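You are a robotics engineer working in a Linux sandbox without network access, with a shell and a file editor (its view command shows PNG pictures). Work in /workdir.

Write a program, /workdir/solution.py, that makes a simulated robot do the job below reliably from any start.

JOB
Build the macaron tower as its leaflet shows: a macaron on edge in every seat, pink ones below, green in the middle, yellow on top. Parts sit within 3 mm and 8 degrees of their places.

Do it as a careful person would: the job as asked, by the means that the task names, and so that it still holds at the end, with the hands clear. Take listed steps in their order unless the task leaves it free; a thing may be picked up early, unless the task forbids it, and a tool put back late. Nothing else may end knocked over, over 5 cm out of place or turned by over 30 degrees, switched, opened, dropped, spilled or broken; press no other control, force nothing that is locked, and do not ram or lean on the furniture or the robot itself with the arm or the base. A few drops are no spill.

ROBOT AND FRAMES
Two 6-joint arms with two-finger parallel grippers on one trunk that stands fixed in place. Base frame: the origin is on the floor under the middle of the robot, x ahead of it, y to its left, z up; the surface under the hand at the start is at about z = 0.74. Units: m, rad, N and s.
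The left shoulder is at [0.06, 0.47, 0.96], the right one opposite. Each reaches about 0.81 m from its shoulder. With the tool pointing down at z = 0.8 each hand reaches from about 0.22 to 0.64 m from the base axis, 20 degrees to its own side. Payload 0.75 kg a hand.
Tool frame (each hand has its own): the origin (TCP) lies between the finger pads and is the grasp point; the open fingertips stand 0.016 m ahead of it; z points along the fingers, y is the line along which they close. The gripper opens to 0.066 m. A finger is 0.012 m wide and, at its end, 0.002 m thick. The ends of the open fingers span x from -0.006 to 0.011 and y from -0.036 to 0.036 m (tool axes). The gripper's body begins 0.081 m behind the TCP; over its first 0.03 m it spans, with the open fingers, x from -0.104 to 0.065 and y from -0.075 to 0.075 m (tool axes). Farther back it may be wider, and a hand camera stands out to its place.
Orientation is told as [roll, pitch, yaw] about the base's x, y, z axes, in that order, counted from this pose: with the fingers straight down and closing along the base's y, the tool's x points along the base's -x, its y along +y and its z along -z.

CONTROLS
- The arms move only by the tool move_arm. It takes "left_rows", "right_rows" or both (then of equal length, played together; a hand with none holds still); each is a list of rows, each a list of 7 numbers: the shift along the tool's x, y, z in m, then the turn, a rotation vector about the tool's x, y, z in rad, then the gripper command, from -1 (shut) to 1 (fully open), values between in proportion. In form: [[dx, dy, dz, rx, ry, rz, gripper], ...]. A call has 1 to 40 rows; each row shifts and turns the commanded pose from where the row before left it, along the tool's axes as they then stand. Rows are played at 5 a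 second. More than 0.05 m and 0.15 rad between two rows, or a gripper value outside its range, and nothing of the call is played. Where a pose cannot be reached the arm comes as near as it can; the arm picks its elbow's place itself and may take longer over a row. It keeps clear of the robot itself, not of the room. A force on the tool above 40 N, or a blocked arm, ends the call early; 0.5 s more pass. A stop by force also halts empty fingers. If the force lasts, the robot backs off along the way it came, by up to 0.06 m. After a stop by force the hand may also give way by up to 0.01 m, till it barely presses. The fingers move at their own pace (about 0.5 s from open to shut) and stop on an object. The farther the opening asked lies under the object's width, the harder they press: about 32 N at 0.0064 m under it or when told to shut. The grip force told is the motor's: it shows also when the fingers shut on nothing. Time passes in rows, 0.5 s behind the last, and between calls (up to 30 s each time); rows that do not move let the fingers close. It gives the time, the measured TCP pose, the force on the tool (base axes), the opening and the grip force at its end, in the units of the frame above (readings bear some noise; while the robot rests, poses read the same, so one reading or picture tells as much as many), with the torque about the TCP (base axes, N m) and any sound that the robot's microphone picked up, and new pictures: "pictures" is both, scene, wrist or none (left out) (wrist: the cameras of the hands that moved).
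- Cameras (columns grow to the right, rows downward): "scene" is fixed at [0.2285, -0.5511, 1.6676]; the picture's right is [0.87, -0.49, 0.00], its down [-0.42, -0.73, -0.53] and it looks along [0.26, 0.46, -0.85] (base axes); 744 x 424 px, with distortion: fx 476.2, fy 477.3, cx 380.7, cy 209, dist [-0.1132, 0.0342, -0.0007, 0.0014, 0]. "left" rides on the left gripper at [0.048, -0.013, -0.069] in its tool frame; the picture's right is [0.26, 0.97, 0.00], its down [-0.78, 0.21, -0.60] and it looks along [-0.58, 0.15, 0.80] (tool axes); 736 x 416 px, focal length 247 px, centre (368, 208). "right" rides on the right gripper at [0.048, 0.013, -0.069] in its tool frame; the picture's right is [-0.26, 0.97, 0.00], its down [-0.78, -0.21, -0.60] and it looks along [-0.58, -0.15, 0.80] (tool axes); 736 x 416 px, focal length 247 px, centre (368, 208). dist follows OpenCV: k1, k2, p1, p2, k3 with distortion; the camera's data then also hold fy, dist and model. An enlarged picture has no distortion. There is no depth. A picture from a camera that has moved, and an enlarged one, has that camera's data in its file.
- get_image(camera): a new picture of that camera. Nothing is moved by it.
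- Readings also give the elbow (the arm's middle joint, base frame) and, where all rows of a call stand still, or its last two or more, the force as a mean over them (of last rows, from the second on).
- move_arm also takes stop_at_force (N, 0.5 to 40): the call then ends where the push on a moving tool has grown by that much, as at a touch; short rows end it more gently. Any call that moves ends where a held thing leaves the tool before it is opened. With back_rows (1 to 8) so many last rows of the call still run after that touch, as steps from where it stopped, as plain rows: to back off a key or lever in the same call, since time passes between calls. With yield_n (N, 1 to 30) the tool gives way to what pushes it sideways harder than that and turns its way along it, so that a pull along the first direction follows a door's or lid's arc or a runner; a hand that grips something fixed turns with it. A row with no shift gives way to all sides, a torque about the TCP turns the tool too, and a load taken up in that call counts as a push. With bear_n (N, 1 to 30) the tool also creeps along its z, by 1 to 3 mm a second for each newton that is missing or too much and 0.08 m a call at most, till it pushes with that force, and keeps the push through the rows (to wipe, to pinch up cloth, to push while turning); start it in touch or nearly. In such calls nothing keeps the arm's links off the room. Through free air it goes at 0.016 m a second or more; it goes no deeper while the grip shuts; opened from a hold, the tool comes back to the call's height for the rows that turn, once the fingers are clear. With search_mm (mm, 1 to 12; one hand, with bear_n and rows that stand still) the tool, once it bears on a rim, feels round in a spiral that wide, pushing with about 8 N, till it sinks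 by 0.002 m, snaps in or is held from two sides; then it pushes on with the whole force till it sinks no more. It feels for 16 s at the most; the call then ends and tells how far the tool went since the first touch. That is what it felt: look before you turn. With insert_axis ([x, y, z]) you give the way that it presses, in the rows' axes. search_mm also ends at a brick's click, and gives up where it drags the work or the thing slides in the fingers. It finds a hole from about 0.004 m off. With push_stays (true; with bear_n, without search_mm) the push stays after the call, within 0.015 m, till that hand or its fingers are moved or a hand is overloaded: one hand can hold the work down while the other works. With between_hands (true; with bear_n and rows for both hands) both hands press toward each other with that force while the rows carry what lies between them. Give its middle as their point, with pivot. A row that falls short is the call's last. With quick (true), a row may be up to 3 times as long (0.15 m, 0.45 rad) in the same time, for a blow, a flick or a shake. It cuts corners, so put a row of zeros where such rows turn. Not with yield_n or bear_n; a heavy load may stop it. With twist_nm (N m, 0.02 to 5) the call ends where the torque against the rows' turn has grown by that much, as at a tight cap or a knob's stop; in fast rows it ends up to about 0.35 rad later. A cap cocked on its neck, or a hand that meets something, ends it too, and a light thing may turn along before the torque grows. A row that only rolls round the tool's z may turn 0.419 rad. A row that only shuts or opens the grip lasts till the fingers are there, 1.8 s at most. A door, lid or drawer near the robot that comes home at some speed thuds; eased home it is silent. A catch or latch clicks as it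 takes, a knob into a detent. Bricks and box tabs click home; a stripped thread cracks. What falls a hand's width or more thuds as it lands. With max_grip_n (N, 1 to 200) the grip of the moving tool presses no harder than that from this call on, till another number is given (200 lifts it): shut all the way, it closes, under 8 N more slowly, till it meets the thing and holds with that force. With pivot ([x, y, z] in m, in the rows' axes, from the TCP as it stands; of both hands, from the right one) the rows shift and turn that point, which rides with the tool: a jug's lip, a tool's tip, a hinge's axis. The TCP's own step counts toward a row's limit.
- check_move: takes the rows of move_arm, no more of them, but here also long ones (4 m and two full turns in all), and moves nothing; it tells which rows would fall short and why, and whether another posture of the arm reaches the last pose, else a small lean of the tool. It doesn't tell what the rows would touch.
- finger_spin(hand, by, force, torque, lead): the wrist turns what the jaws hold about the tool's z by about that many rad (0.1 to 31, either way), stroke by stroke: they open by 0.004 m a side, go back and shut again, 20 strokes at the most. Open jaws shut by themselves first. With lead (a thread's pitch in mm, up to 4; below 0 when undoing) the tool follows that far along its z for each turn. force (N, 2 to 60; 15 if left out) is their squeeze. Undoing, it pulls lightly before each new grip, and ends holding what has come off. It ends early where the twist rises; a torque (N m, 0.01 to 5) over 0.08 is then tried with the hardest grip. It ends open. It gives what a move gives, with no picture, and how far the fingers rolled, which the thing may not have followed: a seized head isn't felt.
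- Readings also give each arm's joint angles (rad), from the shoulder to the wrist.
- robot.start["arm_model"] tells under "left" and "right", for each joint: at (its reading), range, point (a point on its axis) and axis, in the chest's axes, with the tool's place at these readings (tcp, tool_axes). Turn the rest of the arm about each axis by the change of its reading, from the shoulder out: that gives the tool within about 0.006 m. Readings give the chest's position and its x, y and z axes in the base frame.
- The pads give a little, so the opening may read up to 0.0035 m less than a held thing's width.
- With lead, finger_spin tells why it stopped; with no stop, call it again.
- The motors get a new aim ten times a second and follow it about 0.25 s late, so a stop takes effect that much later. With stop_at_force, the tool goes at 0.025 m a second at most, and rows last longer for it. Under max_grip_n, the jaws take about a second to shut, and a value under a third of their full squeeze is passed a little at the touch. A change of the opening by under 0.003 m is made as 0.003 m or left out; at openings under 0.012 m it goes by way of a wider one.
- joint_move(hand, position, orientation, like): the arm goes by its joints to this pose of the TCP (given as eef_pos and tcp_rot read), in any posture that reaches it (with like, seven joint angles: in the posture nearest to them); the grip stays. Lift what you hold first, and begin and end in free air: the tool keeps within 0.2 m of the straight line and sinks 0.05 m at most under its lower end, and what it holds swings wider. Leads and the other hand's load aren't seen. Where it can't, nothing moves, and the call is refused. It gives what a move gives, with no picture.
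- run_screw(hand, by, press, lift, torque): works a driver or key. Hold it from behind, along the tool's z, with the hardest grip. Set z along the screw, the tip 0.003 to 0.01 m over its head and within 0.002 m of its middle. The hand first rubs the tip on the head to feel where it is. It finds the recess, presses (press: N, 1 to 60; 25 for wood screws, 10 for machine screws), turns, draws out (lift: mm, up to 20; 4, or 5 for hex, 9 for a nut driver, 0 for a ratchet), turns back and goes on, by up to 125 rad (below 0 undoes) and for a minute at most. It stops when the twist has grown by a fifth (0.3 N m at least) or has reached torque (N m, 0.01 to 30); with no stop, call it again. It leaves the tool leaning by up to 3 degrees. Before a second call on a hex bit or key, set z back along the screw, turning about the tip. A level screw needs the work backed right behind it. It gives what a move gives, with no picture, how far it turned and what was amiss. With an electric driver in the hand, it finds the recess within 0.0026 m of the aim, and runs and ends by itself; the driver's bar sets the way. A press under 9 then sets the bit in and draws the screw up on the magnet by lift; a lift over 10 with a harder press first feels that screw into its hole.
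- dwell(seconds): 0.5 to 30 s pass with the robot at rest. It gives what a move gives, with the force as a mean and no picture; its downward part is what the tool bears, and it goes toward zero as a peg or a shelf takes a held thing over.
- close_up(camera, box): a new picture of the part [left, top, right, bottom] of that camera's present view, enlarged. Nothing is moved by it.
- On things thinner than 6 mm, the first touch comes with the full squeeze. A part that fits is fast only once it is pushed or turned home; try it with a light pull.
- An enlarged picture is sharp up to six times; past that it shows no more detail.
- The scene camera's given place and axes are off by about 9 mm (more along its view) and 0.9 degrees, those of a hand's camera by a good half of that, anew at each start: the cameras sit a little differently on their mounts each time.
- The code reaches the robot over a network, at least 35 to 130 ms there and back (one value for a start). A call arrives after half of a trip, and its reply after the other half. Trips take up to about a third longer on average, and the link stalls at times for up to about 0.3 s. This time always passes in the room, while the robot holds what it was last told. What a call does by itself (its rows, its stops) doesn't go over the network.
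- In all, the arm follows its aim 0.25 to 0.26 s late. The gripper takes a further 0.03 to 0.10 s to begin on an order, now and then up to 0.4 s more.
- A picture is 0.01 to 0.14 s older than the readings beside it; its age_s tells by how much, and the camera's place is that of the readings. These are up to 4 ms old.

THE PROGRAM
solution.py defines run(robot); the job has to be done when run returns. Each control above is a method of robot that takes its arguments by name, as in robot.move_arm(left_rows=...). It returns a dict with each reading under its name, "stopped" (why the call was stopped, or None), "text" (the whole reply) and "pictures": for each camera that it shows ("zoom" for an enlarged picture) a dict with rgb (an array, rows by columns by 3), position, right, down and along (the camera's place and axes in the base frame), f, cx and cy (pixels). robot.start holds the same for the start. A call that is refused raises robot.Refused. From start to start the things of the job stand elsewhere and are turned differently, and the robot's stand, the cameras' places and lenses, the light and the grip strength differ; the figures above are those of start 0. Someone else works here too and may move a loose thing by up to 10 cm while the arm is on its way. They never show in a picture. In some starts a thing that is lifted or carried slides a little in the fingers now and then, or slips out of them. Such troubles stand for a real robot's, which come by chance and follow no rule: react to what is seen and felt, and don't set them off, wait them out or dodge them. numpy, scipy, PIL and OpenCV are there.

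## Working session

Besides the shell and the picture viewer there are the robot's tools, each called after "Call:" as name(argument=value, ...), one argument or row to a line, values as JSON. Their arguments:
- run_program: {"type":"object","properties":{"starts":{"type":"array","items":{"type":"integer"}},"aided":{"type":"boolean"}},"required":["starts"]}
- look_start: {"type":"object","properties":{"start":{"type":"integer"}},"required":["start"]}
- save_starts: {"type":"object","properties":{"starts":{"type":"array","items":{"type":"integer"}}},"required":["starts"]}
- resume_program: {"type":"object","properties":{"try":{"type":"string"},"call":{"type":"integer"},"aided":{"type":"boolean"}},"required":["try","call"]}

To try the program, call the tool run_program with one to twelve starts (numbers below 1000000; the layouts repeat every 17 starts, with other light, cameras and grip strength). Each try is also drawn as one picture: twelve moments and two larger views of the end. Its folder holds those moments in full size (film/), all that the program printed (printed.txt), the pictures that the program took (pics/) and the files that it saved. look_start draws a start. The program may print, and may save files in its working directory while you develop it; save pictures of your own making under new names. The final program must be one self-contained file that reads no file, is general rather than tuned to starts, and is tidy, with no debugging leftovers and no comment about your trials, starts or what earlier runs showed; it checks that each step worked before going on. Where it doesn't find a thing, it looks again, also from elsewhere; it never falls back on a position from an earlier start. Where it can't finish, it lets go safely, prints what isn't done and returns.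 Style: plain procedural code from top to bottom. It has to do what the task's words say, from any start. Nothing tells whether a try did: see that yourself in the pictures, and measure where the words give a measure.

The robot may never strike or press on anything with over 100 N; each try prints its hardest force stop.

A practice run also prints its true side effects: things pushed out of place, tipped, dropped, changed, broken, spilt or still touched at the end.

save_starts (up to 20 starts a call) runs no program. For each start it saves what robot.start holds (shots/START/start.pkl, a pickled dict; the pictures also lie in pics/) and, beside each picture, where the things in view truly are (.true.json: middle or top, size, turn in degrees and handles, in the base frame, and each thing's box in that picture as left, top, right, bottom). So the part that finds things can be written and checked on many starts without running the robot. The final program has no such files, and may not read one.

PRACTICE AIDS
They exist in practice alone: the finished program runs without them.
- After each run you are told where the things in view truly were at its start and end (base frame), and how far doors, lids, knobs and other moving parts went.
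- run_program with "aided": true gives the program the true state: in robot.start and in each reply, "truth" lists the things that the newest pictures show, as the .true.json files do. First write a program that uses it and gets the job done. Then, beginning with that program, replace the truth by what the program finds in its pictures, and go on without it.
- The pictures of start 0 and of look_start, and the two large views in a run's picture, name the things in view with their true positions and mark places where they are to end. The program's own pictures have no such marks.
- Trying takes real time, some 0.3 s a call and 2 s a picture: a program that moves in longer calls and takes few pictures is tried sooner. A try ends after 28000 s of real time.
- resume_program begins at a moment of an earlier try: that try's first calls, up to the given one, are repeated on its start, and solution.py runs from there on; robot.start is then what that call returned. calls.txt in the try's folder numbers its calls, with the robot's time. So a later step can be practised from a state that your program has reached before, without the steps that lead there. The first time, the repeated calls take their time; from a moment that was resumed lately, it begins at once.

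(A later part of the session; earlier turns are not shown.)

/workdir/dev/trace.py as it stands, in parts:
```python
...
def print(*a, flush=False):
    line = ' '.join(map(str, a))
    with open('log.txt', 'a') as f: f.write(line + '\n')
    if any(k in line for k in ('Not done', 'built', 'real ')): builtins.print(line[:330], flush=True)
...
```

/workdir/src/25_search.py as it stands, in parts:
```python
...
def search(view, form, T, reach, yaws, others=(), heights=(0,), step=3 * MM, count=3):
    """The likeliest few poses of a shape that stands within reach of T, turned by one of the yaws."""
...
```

```bash
cd /workdir && awk '($1+0>=616 && $1+0<=636) || ($1+0>=712 && $1+0<=740)|| ($1+0>=783 && $1+0<=797)' runs/025_start18/log.txt | grep -v -i "true"| cut -c1-130; awk '($1+0>=760 && $1+0<=775) || ($1+0>=820 && $1+0<=834)' runs/025_start19/log.txt | grep -v -i "true"| cut -c1-130
```

```text
 618  978s lined [-1.7 0.4 -2.0 | -0.3 -0.2 0.0] 
 619  978s look middle tier [-0.3 0.6 -0.4 | 0.0 -0.0 -0.0] 0.7856 v199
 619  978s held [-0.0 -0.1 -0.1 | -0.0 0.0 0.0] [ 0.007 -0.     0.015] 0.6854 v200
 619  978s miss [-2.7 0.6 -1.3 | -0.2 -0.3 0.0] 
 621  982s lined [-0.3 -0.1 -0.1 | 0.1 0.0 -0.0] 
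 622  982s look middle tier [0.2 -0.3 0.4 | -0.1 0.1 0.1] 0.7872 v201
 622  982s held [-0.0 -0.1 0.1 | 0.1 0.0 0.0] [ 0.007 -0.     0.015] 0.6684 v202
 622  982s miss [-2.1 -0.2 0.5 | 0.2 -0.1 -0.1] 
 628  990s lined [-0.2 0.6 -1.1 | -0.4 0.0 -0.2] 
 629  990s look middle tier [-0.1 -0.0 -0.2 | 0.0 0.1 -0.0] 0.7921 v203
 629  990s held [-0.0 -0.1 0.1 | -0.0 -0.0 0.0] [ 0.007 -0.     0.015] 0.694 v204
 629  990s miss [-1.6 0.5 -0.9 | -0.3 -0.1 -0.3] 
 631      MOVED middle tier [0.349, -0.019, 0.842] -51.0 -> [0.346, -0.016, 0.844] -50.0 8
 631  994s end [-1.2 0.3 -2.2 | 0.1 -0.2 -0.1] 
 635  998s look middle tier [-0.2 -0.3 2.1 | -2.1 7.5 -0.3] 0.6972 v205
 635  998s seated middle tier 1 [1.6 -0.2 3.8 | 0.2 -0.0 0.2] 1.6 0.9774 0.7141 v206
 635  998s ===== green 4 4 0 
 635  998s plan left 0 0.9886 
 713 1127s lined [0.6 -0.6 0.0 | 0.1 0.1 -0.1] 
 714 1127s look middle tier [-0.0 -0.0 -0.1 | 0.1 0.1 0.0] 0.6034 v233
 714 1127s held [0.0 0.0 -0.0 | -0.0 -0.0 0.1] [0.003 0.    0.019] 0.7264 v234
 714 1127s miss [-1.6 -3.2 0.7 | 0.3 -0.0 -0.2] 
 716 1131s lined [-0.3 0.1 0.3 | 0.0 0.1 -0.0] 
 717 1131s look middle tier [-0.1 0.0 0.2 | -0.0 -0.0 -0.1] 0.6115 v235
 717 1131s held [-0.0 0.0 0.0 | -0.0 -0.0 -0.1] [0.003 0.    0.019] 0.7323 v236
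 717 1131s miss [-2.5 -2.7 0.9 | -0.1 -0.1 -0.1] 
 723 1139s lined [0.8 0.5 0.1 | -0.0 0.1 0.1] 
 724 1139s look middle tier [0.0 0.1 0.2 | 0.0 0.0 0.0] 0.5936 v237
 724 1139s held [0.0 0.0 0.0 | 0.0 0.0 0.1] [0.003 0.    0.019] 0.7221 v238
 724 1139s miss [-1.3 -2.1 0.9 | -0.0 -0.1 0.0] 
 726      MOVED middle tier [0.349, -0.016, 0.843] -51.0 -> [0.348, -0.022, 0.843] -51.0 6
 726 1143s end [0.1 1.6 -2.0 | -0.4 -0.2 -0.1] 
 727      MOVED middle tier [0.348, -0.022, 0.843] -51.0 -> [0.349, -0.018, 0.842] -51.0 1
 730 1147s look middle tier [3.4 1.0 -1.4 | 1.5 -7.8 0.2] 0.716 v239
 730 1147s seated middle tier 3 [-2.0 -2.2 3.7 | 13.8 0.0 0.2] 2.6 1 0.7159 v240
 730 1147s BADLY SEATED middle tier 3 
 730 1147s ===== green 3 2 1 
 730 1147s LOST [ 0.325 -0.05   0.871] 
 736 1156s look rack [7.4 16.8 9.8 | -0.5 -5.4 -1.9] 0.7318 v241
 736 1156s look base [-5.9 22.8 9.2 | 5.5 1.2 -0.0] 0.7059 v242
 736 1156s patches v243
 737 1156s STRAY? [ 0.336 -0.06   0.813] [-0.428 -0.798  0.424] [-0.004  0.052] 0.6682 0.4586 v244
 737 1156s ===== green 3 3 1 
 737 1156s plan right 8 2.514 
 740 1172s look base [5.0 0.5 1.4 | 0.4 -1.3 -0.1] 0.6977 v245
 783 1237s look middle tier [0.5 3.1 -0.5 | 0.1 -0.4 0.4] 0.7006 v263
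 783 1237s held [0.1 -0.3 0.2 | 0.4 -0.0 0.1] [ 0.006 -0.     0.013] 0.7338 v264
 783 1237s miss [-1.7 -2.8 -1.5 | 0.2 -0.2 0.5] 
 789 1245s lined [-0.4 0.1 -1.2 | -0.3 -0.0 -0.1] 
 790 1245s look middle tier [-0.6 0.1 -0.2 | 0.5 0.3 0.1] 0.6943 v265
 790 1245s held [0.1 0.2 -0.2 | -0.4 0.0 0.2] [ 0.006 -0.     0.013] 0.7257 v266
 790 1245s miss [-2.4 0.5 -0.3 | 0.0 -0.1 -0.2] 
 792      MOVED middle tier [0.349, -0.018, 0.842] -51.0 -> [0.348, -0.023, 0.844] -50.0 8
 792 1250s end [0.9 -0.2 -2.3 | 0.1 0.2 0.1] 
 793      MOVED middle tier [0.348, -0.023, 0.844] -50.0 -> [0.349, -0.019, 0.842] -50.0 0
 796 1254s look middle tier [0.2 -0.1 -0.2 | -0.4 -1.5 0.7] 0.7647 v267
 796 1254s seated middle tier 3 [-0.5 -1.6 -1.3 | 0.0 -0.0 -0.6] 0.9 1 0.7301 v268
 796 1254s ===== green 2 2 0 
 796 1254s plan right 0 0.8737 
 761 1187s look middle tier [2.9 4.2 -3.5 | 1.9 -1.8 0.3] 0.7234 v248
 761 1187s held [1.3 -0.1 4.1 | -2.2 -0.0 -1.1] [ 0.003 -0.     0.013] 0.7136 v249
 761 1187s miss [-4.1 0.6 -77.8 | 4.3 -1.7 0.6] 
 763 1191s look middle tier [-0.5 -0.8 0.4 | 0.1 -0.3 -0.2] 0.7518 v250
 763 1191s held [-0.1 -0.0 -0.1 | 0.0 -0.0 0.3] [ 0.003 -0.     0.014] 0.708 v251
 763 1191s miss [2.3 0.2 -2.8 | 0.3 0.3 -0.2] 
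 767 1196s lined [-0.2 0.3 0.6 | -0.0 -0.6 0.2] 
 768 1196s look middle tier [-0.2 -0.2 0.1 | -0.1 0.1 -0.1] 0.7713 v252
 768 1196s held [0.0 -0.1 0.1 | -0.1 0.0 -0.0] [ 0.003 -0.     0.013] 0.7133 v253
 768 1196s miss [0.4 -1.1 0.8 | 0.0 -0.4 0.1] 
 770      MOVED middle tier [0.365, -0.013, 0.842] 137.0 -> [0.364, -0.01, 0.843] 137.0 6
 770 1200s end [2.6 0.2 1.4 | -0.1 0.6 -0.1] 
 771      MOVED middle tier [0.364, -0.01, 0.843] 137.0 -> [0.364, -0.013, 0.842] 137.0 0
 774 1205s look middle tier [-0.3 -0.1 -0.1 | 0.0 -0.1 -0.1] 0.7486 v254
 774 1205s seated middle tier 0 [0.1 -0.8 -0.0 | -1.2 -0.0 -1.1] 0.8 1 0.7193 v255
 774 1205s ===== green 3 3 0 
 774 1205s plan right 0 0.8456 
 820 1276s look middle tier [-0.1 -0.0 -0.1 | 0.0 -0.0 -0.0] 0.6482 v269
 820 1276s held [0.0 0.0 -0.0 | 0.0 -0.0 -0.0] [0.004 0.    0.019] 0.6669 v270
 820 1276s miss [1.2 -3.0 -0.9 | -0.0 -0.0 -0.1] 
 826 1285s lined [-1.2 -0.1 0.0 | -0.1 0.0 0.0] 
 827 1285s look middle tier [0.1 -0.1 -0.0 | -0.0 0.0 -0.0] 0.65 v271
 827 1285s held [-0.0 0.0 0.0 | -0.0 -0.0 0.1] [0.004 0.    0.019] 0.6716 v272
 827 1285s miss [0.5 -2.7 -0.2 | 0.0 -0.1 -0.2] 
 829      MOVED middle tier [0.364, -0.013, 0.842] 137.0 -> [0.364, -0.017, 0.844] 138.0 8
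 829 1290s end [1.8 2.2 -3.0 | 0.1 -0.1 0.3] 
 830      MOVED middle tier [0.364, -0.017, 0.844] 138.0 -> [0.364, -0.013, 0.842] 138.0 0
 833 1293s look middle tier [-0.1 0.3 0.7 | 0.2 -0.0 0.8] 0.653 v273
 833 1293s seated middle tier 4 [0.2 -0.9 -0.3 | 2.5 0.0 1.2] 0.8 1 0.7689 v274
 833 1293s ===== green 2 2 0 
 833 1293s plan right 0 0.8946 
```

```bash
cd /workdir && cat > dev/t_drift.py <<'EOF'
import re,sys,glob,numpy as np
np.set_printoptions(precision=2,suppress=True,linewidth=200)
def P(l):
    m=re.search(r'\[([-\d. ]+)\|([-\d. ]+)\]',l); return np.array((m[1]+m[2]).split(),float)
n=np.linalg.norm
for d in sorted(sum((glob.glob(f'/workdir/runs/{r}*') for r in sys.argv[1:]),[])):
    L=[l for l in open(d+'/log.txt').read().split('\n') if 'MOVED' not in l]; D=[];E=[];N=[];c=0
    for i,l in enumerate(L):
        if ' lined ' in l and ' look ' in L[i+1]:
            j=i+2 if ' miss ' in L[i+2] else i+3
            if ' miss ' in L[j] and n(P(L[i+1])[:3])<0.4 and n(P(L[i+1])[3:])<0.3: D.append(P(L[j])[:3]-P(l)[:3])
        if ' miss ' in l: c+=1
        if ' end ' in l: E.append(P(l)[:3]); N.append(c); c=0
    D=np.array(D);E=np.array(E)
    print(d[-11:],len(D),'drift pct',np.percentile(n(D,axis=1),[50,75,90,100]),'end xy',np.percentile(n(E[:,:2],axis=1),[50,75,90,100]),'end y',np.percentile(abs(E[:,1]),[50,90]),'looks',np.percentile(N,[50,90]))
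EOF
python3 dev/t_drift.py 025; python3 dev/t_drift.py 024 2>/dev/null; sed -n 715,726p runs/025_start18/calls.txt
```

```text
025_start17 32 drift pct [1.79 2.07 2.99 3.38] end xy [0.79 1.09 1.65 2.83] end y [0.35 1.1 ] looks [3.  5.3]
025_start18 42 drift pct [1.95 3.24 3.6  5.02] end xy [0.87 1.2  1.64 2.77] end y [0.4  0.77] looks [3.5 7.7]
025_start19 52 drift pct [2.31 3.15 3.32 3.5 ] end xy [0.86 1.45 1.69 2.84] end y [0.5  1.27] looks [4. 7.]
025_start20 27 drift pct [0.91 2.8  3.12 3.33] end xy [0.7  1.06 1.21 1.75] end y [0.3  0.88] looks [3. 5.]
025_start21 19 drift pct [0.79 1.8  2.86 3.  ] end xy [0.81 1.13 1.56 1.87] end y [0.6 0.9] looks [3. 4.]
025_start22 47 drift pct [2.43 2.65 3.09 3.45] end xy [0.78 1.15 1.57 1.68] end y [0.5  0.64] looks [3. 4.]
025_start23 12 drift pct [1.46 2.58 2.73 2.85] end xy [0.75 1.18 1.72 2.24] end y [0.5  1.01] looks [3. 4.]
025_start24 13 drift pct [0.81 1.85 1.89 1.93] end xy [0.78 1.11 1.27 1.7 ] end y [0.45 0.75] looks [3.  5.1]
715 1129.6 s move_arm
716 1130.7 s move_arm
717 1130.8 s get_image
718 1133.5 s move_arm
719 1134.6 s move_arm
720 1135.6 s move_arm
721 1136.7 s move_arm
722 1137.7 s move_arm
723 1138.8 s move_arm
724 1138.9 s get_image
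725 1141.9 s move_arm
726 1143.2 s move_arm
```

```bash
cd /workdir && ls && wc -l src/*.py && cat src/10_math.py src/20_solids.py
```

```text
__pycache__
bak
dev
pics
runs
shots
solution.py
src
start0
   64 src/10_math.py
  185 src/20_solids.py
   61 src/25_search.py
   88 src/30_parts.py
  196 src/40_arm.py
  222 src/50_seeing.py
  204 src/55_colours.py
   96 src/58_reaching.py
  164 src/60_macarons.py
  161 src/70_tiers.py
   78 src/90_run.py
 1519 total
import functools
import heapq

import cv2
import numpy as np
from scipy.spatial import ConvexHull
from scipy.spatial.transform import Rotation

MM = 0.001
DEG = np.pi / 180
UP = np.array([0, 0, 1.0])


# ---------------------------------------------------------------- poses (4 x 4 matrices)

def pose(shift=(0, 0, 0), turn=(0, 0, 0)):
    T = np.eye(4)
    T[:3, :3] = Rotation.from_rotvec(np.array(turn, float)).as_matrix()
    T[:3, 3] = shift
    return T


def rot_x(angle):
    return pose(turn=(angle, 0, 0))


def rot_y(angle):
    return pose(turn=(0, angle, 0))


def rot_z(angle):
    return pose(turn=(0, 0, angle))


def inv(T):
    return np.linalg.inv(T)


def apply(T, points):
    return np.asarray(points) @ T[:3, :3].T + T[:3, 3]


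def turn_of(T):
    return Rotation.from_matrix(T[:3, :3]).as_rotvec()


def yaw_of(T):
    return np.arctan2(T[1, 0] - T[0, 1], T[0, 0] + T[1, 1])


def norm(v):
    return np.linalg.norm(v, axis=-1)


def wrap(angle, period=2 * np.pi):
    return (angle + period / 2) % period - period / 2


def raised(T, height):
    return pose((0, 0, height)) @ T


def azimuth_of(v):
    return np.arctan2(v[1], v[0])

# ---------------------------------------------------------------- shapes made of convex solids

def lathe(profile, sides):
    """Corners of a solid of revolution about z, from (radius, height) pairs in mm."""
    a = np.arange(sides) * 2 * np.pi / sides
    return np.vstack([np.c_[r * np.cos(a), r * np.sin(a), np.full(sides, z)] for r, z in profile]) * MM


def box(x, y, z):
    return np.array([(a, b, c) for a in x for b in y for c in z]) * MM


def shape(solids, spacing=2.5 * MM, crease=35 * DEG, contrast=5):
    """The planes of convex solids, and points along their edges.

    Each edge point has its place, its direction, the normals on both sides, whether it is a crease, its weight,
    and the contrast from which an edge in a picture counts for it."""
    hulls, parts = [], []
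    for corners in solids:
        hull = ConvexHull(corners)
        middle = corners.mean(0)
        hulls.append((np.unique(hull.equations.round(6), axis=0), middle, norm(corners - middle).max()))
        face, side = np.nonzero(hull.neighbors > np.arange(len(hull.neighbors))[:, None])
        n1, n2 = hull.equations[face, :3], hull.equations[hull.neighbors[face, side], :3]
        a, b = corners[hull.simplices[face, (side + 1) % 3]], corners[hull.simplices[face, (side + 2) % 3]]
        count = np.where((n1 * n2).sum(1) < 0.99999, np.maximum(1, np.round(norm(b - a) / spacing)), 0).astype(int)
        k = np.repeat(np.arange(len(count)), count)
        along = np.concatenate([(np.arange(n) + 0.5) / n for n in count if n])[:, None]
        parts.append(np.c_[a[k] + along * (b - a)[k], ((b - a) / norm(b - a)[:, None])[k], n1[k], n2[k],
                           (n1 * n2).sum(1)[k] < np.cos(crease), np.minimum(1, norm(b - a)[k] / count[k] / spacing),
                           np.full(len(k), contrast)])
    return {'hulls': hulls, 'edges': np.vstack(parts)}


def blank(form):
    """A shape that hides what is behind it, but whose own edges are not looked for."""
    return {'hulls': form['hulls'], 'edges': form['edges'][:0]}


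def joined(pieces):
    """One shape from (shape, pose) pairs."""
    hulls, edges = [], []
    for form, T in pieces:
        hulls += [(planes @ inv(T), apply(T, middle), radius) for planes, middle, radius in form['hulls']]
        e = form['edges']
        edges.append(np.hstack([apply(T, e[:, :3]), *(e[:, k:k + 3] @ T[:3, :3].T for k in (3, 6, 9)), e[:, 12:]]))
    return {'hulls': hulls, 'edges': np.vstack(edges)}


def gaps(points, pieces, enough=0.03):
    """The distances from the points to the (shape, pose) pairs, counted up to enough; below 0 inside them."""
    least = np.full(len(points), enough)
    for form, T in pieces:
        p = apply(inv(T), points)
        for planes, middle, radius in form['hulls']:
            k = np.nonzero(norm(p - middle) < radius + enough)[0]
            least[k] = np.minimum(least[k], (p[k] @ planes[:, :3].T + planes[:, 3]).max(1))
    return least


def hidden(points, eye, pieces):
    """Which points are hidden from the eye by the (shape, pose) pairs."""
    result = np.zeros(len(points), bool)
    for form, T in pieces:
        p, e = apply(inv(T), points), apply(inv(T), eye)
        ray = e - p
        for planes, middle, radius in form['hulls']:
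            t = np.clip(((middle - p) * ray).sum(1) / (ray * ray).sum(1), 0, 1)
            k = np.nonzero((norm(p + t[:, None] * ray - middle) < radius) & ~result)[0]
            if len(k):
                slope = ray[k] @ planes[:, :3].T + 1e-12
                t = -(p[k] @ planes[:, :3].T + planes[:, 3] + 0.12 * MM) / slope
                result[k] = np.where(slope < 0, t, 0).max(1).clip(0) < np.where(slope > 0, t, 1).min(1).clip(None, 1)
    return result


def project(view, points):
    """Pixels and depths of points that are given in the frame of the view's camera pose."""
    p = apply(inv(view['pose']), points)
    depth = p[..., 2]
    return p[..., :2] / np.maximum(depth, 0.005)[..., None] * view['f'] + view['centre'], depth


def in_picture(view, pixels, margin=2):
    height, width = view['rgb'].shape[:2]
    return ((pixels > margin) & (pixels < [width - 1 - margin, height - 1 - margin])).all(-1)


def outline(view, form, T, others=(), margin=2):
    """The edge points of a shape that the view shows."""
    e = form['edges']
    eye = view['pose'][:3, 3]
    ray = apply(inv(T), eye) - e[:, :3]
    front1, front2 = (ray * e[:, 6:9]).sum(1) > 0, (ray * e[:, 9:12]).sum(1) > 0
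    e = e[(front1 ^ front2) | (front1 & (e[:, 12] > 0))]
    pixels, depth = project(view, apply(T, e[:, :3]))
    e = e[in_picture(view, pixels, margin) & (depth > 0.02)]
    return e[~hidden(apply(T, e[:, :3]), eye, [(form, T), *others])]


def view_of(picture):
    """A picture without distortion, with its camera's pose."""
    T = np.eye(4)
    T[:3, :3] = Rotation.from_matrix(np.c_[picture['right'], picture['down'], picture['along']]).as_matrix()
    T[:3, 3] = picture['position']
    rgb, f = np.ascontiguousarray(picture['rgb']), picture['f']
    centre = np.array([picture['cx'], picture['cy']]) - 0.5
    if picture.get('dist') is not None:
        given = np.array([[f, 0, centre[0]], [0, picture.get('fy', f), centre[1]], [0, 0, 1]])
        plain = np.array([[f, 0, centre[0]], [0, f, centre[1]], [0, 0, 1]])
        rgb = cv2.undistort(rgb, given, np.array(picture['dist'], float), None, plain)
    return {'rgb': rgb, 'pose': T, 'f': f, 'centre': centre}


def normals_of(view, points, directions):
    """Pixels of edge points, and the edges' normals in the picture."""
    pixels = project(view, points)[0]
    d = project(view, points + 0.2 * MM * directions)[0] - pixels
    return pixels, d[..., ::-1] * [-1, 1] / (norm(d)[..., None] + 1e-9)


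def edges_across(view, pixels, normals, reach, contrast):
    """Offsets and strengths (0 to 1) of the picture's edges along each normal."""
    if 'smooth' not in view:
        view['smooth'] = cv2.GaussianBlur(view['rgb'].astype(np.float32), (0, 0), 0.7)
    steps = np.arange(-reach - 2, reach + 2.1, 0.5)
    profile = 0
    for aside in (-1.5, 0, 1.5):
        at = (pixels + aside * normals[:, ::-1] * [-1, 1])[:, None] + steps[:, None] * normals[:, None]
        profile = profile + cv2.remap(view['smooth'], at.astype(np.float32), None, cv2.INTER_LINEAR,
                                      borderMode=cv2.BORDER_REPLICATE) / 3
    slope = norm(profile[:, 3:] - profile[:, :-3]) / 1.5
    before, here, after = slope[:, :-2], slope[:, 1:-1], slope[:, 2:]
    peak = (here > before) & (here >= after)
    offsets = steps[1:-4] + 0.75 + 0.25 * np.where(peak, (before - after) / (before - 2 * here + after - 1e-6), 0)
    return offsets, peak * here ** 2 / (here ** 2 + contrast[:, None] ** 2)


def match_table(offsets, strengths, grid, width):
    """For each edge point and each offset of the grid: the likeliest edge near it, and how well that bears it out."""
    strongest = np.argsort(-strengths, axis=1)[:, :8]
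    offsets, strengths = (np.take_along_axis(values, strongest, 1) for values in (offsets, strengths))
    best = (strengths[:, None] * np.exp(-0.5 * ((offsets[:, None] - grid[:, None]) / width) ** 2)).argmax(2)
    return np.take_along_axis(offsets, best, 1), np.take_along_axis(strengths, best, 1)


def stepped(T, step):
    """The pose T moved by a shift and a turn about its own axes."""
    return T @ pose(step[:3], step[3:])


def fit(view, form, T, spread, others=(), scatters=(4, 2, 0), blur=1):
    """Pulls a shape's edges onto the picture's edges; spread tells how far each of its six freedoms may go.

    Each round starts from many poses, scattered by so many pixels, and keeps the best.
    Gives the pose and the share of the outline that was found."""
    start, stiffness, dice = T, np.diag(1 / np.array(spread, float) ** 2), np.random.default_rng(0)
    for scatter in scatters:
        edges = outline(view, form, T, others)
        if len(edges) < 10:
            return T, 0
        points, weights, numbers = edges[:, :3], edges[:, 13], np.arange(len(edges))
        pixels, normals = normals_of(view, apply(T, points), edges[:, 3:6] @ T[:3, :3].T)
        J = np.array([((project(view, apply(stepped(T, step), points))[0] - pixels) * normals).sum(1)
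                      for step in np.eye(6) * 1e-5]).T / 1e-5
        reach = int(2.5 * scatter + 3 * blur)
        found, grid = edges_across(view, pixels, normals, reach, edges[:, 14]), np.arange(-reach, reach + 0.1, 0.5)
        gone = np.r_[(inv(start) @ T)[:3, 3], turn_of(inv(start) @ T)]
        cloud = inv(stiffness + 6 * J.T @ (J * weights[:, None]) / weights.sum() / (scatter + 0.01) ** 2)
        steps = dice.normal(size=(1 + int(20 * scatter), 6)) @ np.linalg.cholesky(cloud).T
        steps[0] = 0
        for width in np.array((2, 1.4, 1) if scatter else (1,)) * blur:
            offsets, strengths = match_table(*found, grid, width)
            for _ in range(4):
                moved = steps @ J.T
                k = (2 * (moved + reach)).round().astype(int).clip(0, len(grid) - 1)
                liking = weights * strengths[numbers, k] * np.exp(-0.5 * ((offsets[numbers, k] - moved) / width) ** 2)
                A = stiffness + (liking @ (J[:, :, None] * J[:, None]).reshape(-1, 36)).reshape(-1, 6, 6) / width ** 2
                b = (liking * offsets[numbers, k]) @ J / width ** 2 - stiffness @ gone
                steps = np.linalg.solve(A, b[..., None])[..., 0]
        best = (liking.sum(1) - 0.5 * ((gone + steps) ** 2 @ stiffness.diagonal())).argmax()
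        T, score = stepped(T, steps[best]), liking[best].sum() / (weights.sum() + 3)
    return T, score
```

```bash
cd /workdir && cat src/25_search.py src/30_parts.py
```

```text
def cube(reach, step):
    """Shifts on a grid, as far as reach along each axis."""
    line = np.arange(-round(reach / step), round(reach / step) + 1) * step
    return np.array(np.meshgrid(line, line, line)).reshape(3, -1).T


def best_of(fits):
    return max(fits, key=lambda result: result[1])


def edge_maps(view, blur):
    """For six directions, how near each pixel is to an edge across that direction."""
    grey = cv2.GaussianBlur(view['rgb'].astype(np.float32), (0, 0), 0.9)
    gx, gy = cv2.Sobel(grey, -1, 1, 0) / 8, cv2.Sobel(grey, -1, 0, 1) / 8
    whole = (gx ** 2 + gy ** 2).sum(2)
    maps = []
    for angle in np.arange(6) * np.pi / 6:
        c, s = np.cos(angle), np.sin(angle)
        part = ((gx * c + gy * s) ** 2).sum(2).astype(np.float32)
        beside = [cv2.warpAffine(part, np.array([[1, 0, k * c], [0, 1, k * s]]), part.shape[::-1]) for k in (-1, 1)]
        edge = ((part >= np.maximum(*beside)) * (part / (whole + 1e-6)) ** 4 * part / (part + 16)).astype(np.float32)
        near = np.minimum(1, cv2.GaussianBlur(edge, (0, 0), blur) * blur * 2.5)
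        maps.append(near - 0.7 * cv2.GaussianBlur(near, (0, 0), 3 * blur))
    return np.array(maps)


def edge_scores(view, maps, form, T, shifts, others=()):
    """How well the outline of a shape lies on the picture's edges when it is shifted from the pose T."""
    edges = outline(view, form, T, others, margin=-40)
    if len(edges) < 10:
        return np.zeros(len(shifts))
    edges = edges[np.searchsorted(np.cumsum(edges[:, 13]), np.linspace(0, edges[:, 13].sum(), 302)[1:-1])]
    points = apply(T, edges[:, :3])
    normals = normals_of(view, points, edges[:, 3:6] @ T[:3, :3].T)[1]
    direction = np.round(np.arctan2(normals[:, 1], normals[:, 0]) / (np.pi / 6)).astype(int) % 6
    into_camera = inv(view['pose']).astype(np.float32)
    p = apply(into_camera, points.astype(np.float32)) + (shifts.astype(np.float32) @ into_camera[:3, :3].T)[:, None]
    scale = view['f'] / np.maximum(p[..., 2], 0.005)
    column, row = ((p[..., k] * scale + (view['centre'][k] + 0.5)).astype(int) for k in (0, 1))
    inside = (column > 1) & (column < maps.shape[2] - 2) & (row > 1) & (row < maps.shape[1] - 2)
    return (maps[direction, row * inside, column * inside] * inside).sum(1) / (0.5 * inside.sum(1) + 150)


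def search(view, form, T, reach, yaws, others=(), heights=(0,), step=3 * MM, count=3):
    """The likeliest few poses of a shape that stands within reach of T, turned by one of the yaws."""
    maps = edge_maps(view, np.clip(0.5 * step * view['f'] / norm(T[:3, 3] - view['pose'][:3, 3]), 1, 6))
    tiles = int(np.ceil(reach / 0.07))
    middles = (2 * np.arange(tiles) + 1 - tiles) * reach / tiles
    line = np.arange(-reach / tiles, reach / tiles + step / 2, step)
    shifts = np.array([(x, y, z) for x in line for y in line for z in heights])
    starts = [pose((x, y, 0)) @ T @ rot_z(yaw) for x in middles for y in middles for yaw in yaws]
    scores = np.array([edge_scores(view, maps, form, start, shifts, others) for start in starts])
    places = np.array([start[:3, 3] + shifts for start in starts])
    poses = []
    for _ in range(count):
        i, k = np.unravel_index(scores.argmax(), scores.shape)
        poses.append(pose(shifts[k]) @ starts[i])
        scores[norm((places - places[i, k])[..., :2]) < max(2.5 * step, reach / 10)] = -1
    return poses

# ---------------------------------------------------------------- the parts (sizes in mm)

TABLE = 0.74
LEAN = 10 * DEG
MACARON_RADIUS = 20.5 * MM


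def pocket(back_height):
    """A seat: x runs along it, y through the macaron's faces, z up from its floor."""
    walls = [np.array([(x, side * y, z) for x in (-20.4, 20.4)
                       for y, z in ((12.35, -3), (15.1, -3), (15.1, height), (12.35, height - 2))]) * MM
             for side, height in ((-1, back_height), (1, 10.75))]
    ends = [np.array([(side * x, y, z) for y in (-12.35, 12.35)
                      for x, z in ((9.7, 0), (9.7, -3), (20.4, -3), (20.4, 10.75))]) * MM for side in (-1, 1)]
    return walls + ends


def peg(height):
    """The three-cornered peg on a column; one of its long faces looks along x."""
    return np.vstack([apply(rot_z(k * 120 * DEG), np.array([(6 - cut, side * (5.77 - 0.577 * cut), height + z)]) * MM)
                      for cut, z in ((0, 0), (0, 9.5), (1.8, 12)) for k in range(3) for side in (-1, 1)])


def tier(name, count, first, ring, floor, radius, column, solids):
    floors = [rot_z((first + 360 * k / count - 90) * DEG) @ pose((0, ring * MM, floor * MM)) @ rot_x(LEAN)
              for k in range(count)]
    solids = solids + [lathe([(16.1, floor - 3.3), (14, column)], 32)]
    solids += [apply(T, solid) for T in floors for solid in pocket(17.75)]
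    return {'name': name, 'shape': shape(solids), 'radius': radius * MM, 'column': column * MM,
            'period': 360 / count * DEG, 'height': (column + 12) * MM,
            'seats': [T @ pose((0, 0, MACARON_RADIUS)) for T in floors]}


BASE = tier('base', 9, 30, 82, 18.4, 107, 68,
            [lathe([(107, 0), (107, 7.7), (103, 12)], 72), lathe([(98.3, 12), (98.3, 15)], 72), peg(68)])
MIDDLE = tier('middle tier', 6, 0, 58, 6.3, 78, 56, [lathe([(78, 0), (78, 3)], 72), peg(56)])
TOP = tier('top tier', 3, 30, 36, 6.3, 57, 56,
           [lathe([(57.1, 0), (57.1, 3)], 72), lathe([(8, 56), (6, 60)], 24),
            lathe([(6, 60), (10.6, 67.7), (5.3, 77.7)], 24)])
TOP['height'] = 78 * MM
PEG = shape([peg(0)], 1 * MM, contrast=3)


MACARON_SOLID = apply(rot_x(90 * DEG), lathe([(r, side * z) for side in (-1, 1) for r, z in (
    (7, 11.5), (13, 11.15), (17.2, 9.9), (20.1, 7.6), (20.7, 5.7))], 32))
MACARON = shape([MACARON_SOLID], crease=90 * DEG, contrast=15)
SHELL = ((7, 11.5), (13, 11.2), (17.2, 9.9), (20.3, 7.7), (20.9, 3.2))
LONE_MACARON = shape([apply(rot_x(90 * DEG), lathe(profile, 32))
                      for profile in (SHELL, [(r, -z) for r, z in SHELL], ((17, -3.2), (17, 3.2)))], 1.5 * MM, 60 * DEG, 6)
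SLOTS = [pose((x * 45.8 * MM, y * 51.9 * MM, 27.5 * MM)) for x in (-1, 0, 1) for y in (-1, 0, 1)]
SLOT_WALLS = blank(shape([box((-67.5, 67.5), (y + side * 12.5, y + side * 14.3), (4, 17))
                          for y in (-51.9, 0, 51.9) for side in (-1, 1)]))
RACK = {'name': 'rack', 'radius': 104 * MM, 'period': np.pi, 'height': 48 * MM, 'seats': SLOTS,
        'shape': joined([(shape([box((-69.6, 69.6), (-77.2, 77.2), (0, 4.3))], contrast=10), np.eye(4)),
                         (SLOT_WALLS, np.eye(4))])}
STRAY = {'name': 'stray macaron', 'radius': MACARON_RADIUS, 'height': MACARON_RADIUS, 'seats': [np.eye(4)],
         'shape': {'hulls': [], 'edges': MACARON['edges'][:0]}}


def finger_solids(opening):
    """Both fingers in the tool frame."""
    def inner(z):
        return 0.111 * (16 - z)

    wedge = [(x, y, z) for x, outer, z in ((9.2, 1.6, 16), (-0.9, 1.6, 16), (19.7, 27.1, -39.2), (-28.8, 24.7, -58))
             for y in (inner(z), outer)]
    knuckle = [(x, y, z) for x, z in ((19.7, -39.2), (26.9, -45.3), (27.9, -49.3), (27.7, -53), (25.7, -55.8),
                                      (21.8, -58.5), (-10, -58.5)) for y in (inner(z), 26.7)]
    root = [(x, y, z) for x in (-30, 19) for y in (8, 27) for z in (-58, -81)]
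    return [(np.array(solid) * MM + [0, opening / 2, 0]) * [1, side, 1]
            for side in (1, -1) for solid in (wedge, knuckle, root)]


def finger_shape(opening):
    """The fingers, with those of their edges that the hand's own camera shows well."""
    form = shape(finger_solids(opening), 1.5 * MM)
    x, _, z = form['edges'][:, :3].T
    form['edges'] = form['edges'][(z > -0.036) | ((z > -0.057) & ((x > 0.0205) | (x < -0.021)))]
    return form


@functools.lru_cache
def hand_shape(opening):
    """The fingers with the gripper's body and the camera."""
    body = [box((-104, 65), (-40, 40), (-200, -81)), box((-40, 40), (-75, 75), (-111, -81)),
            box((35, 62), (-28, 28), (-81, -62))]
    return shape(finger_solids(opening) + body, 4 * MM)
```

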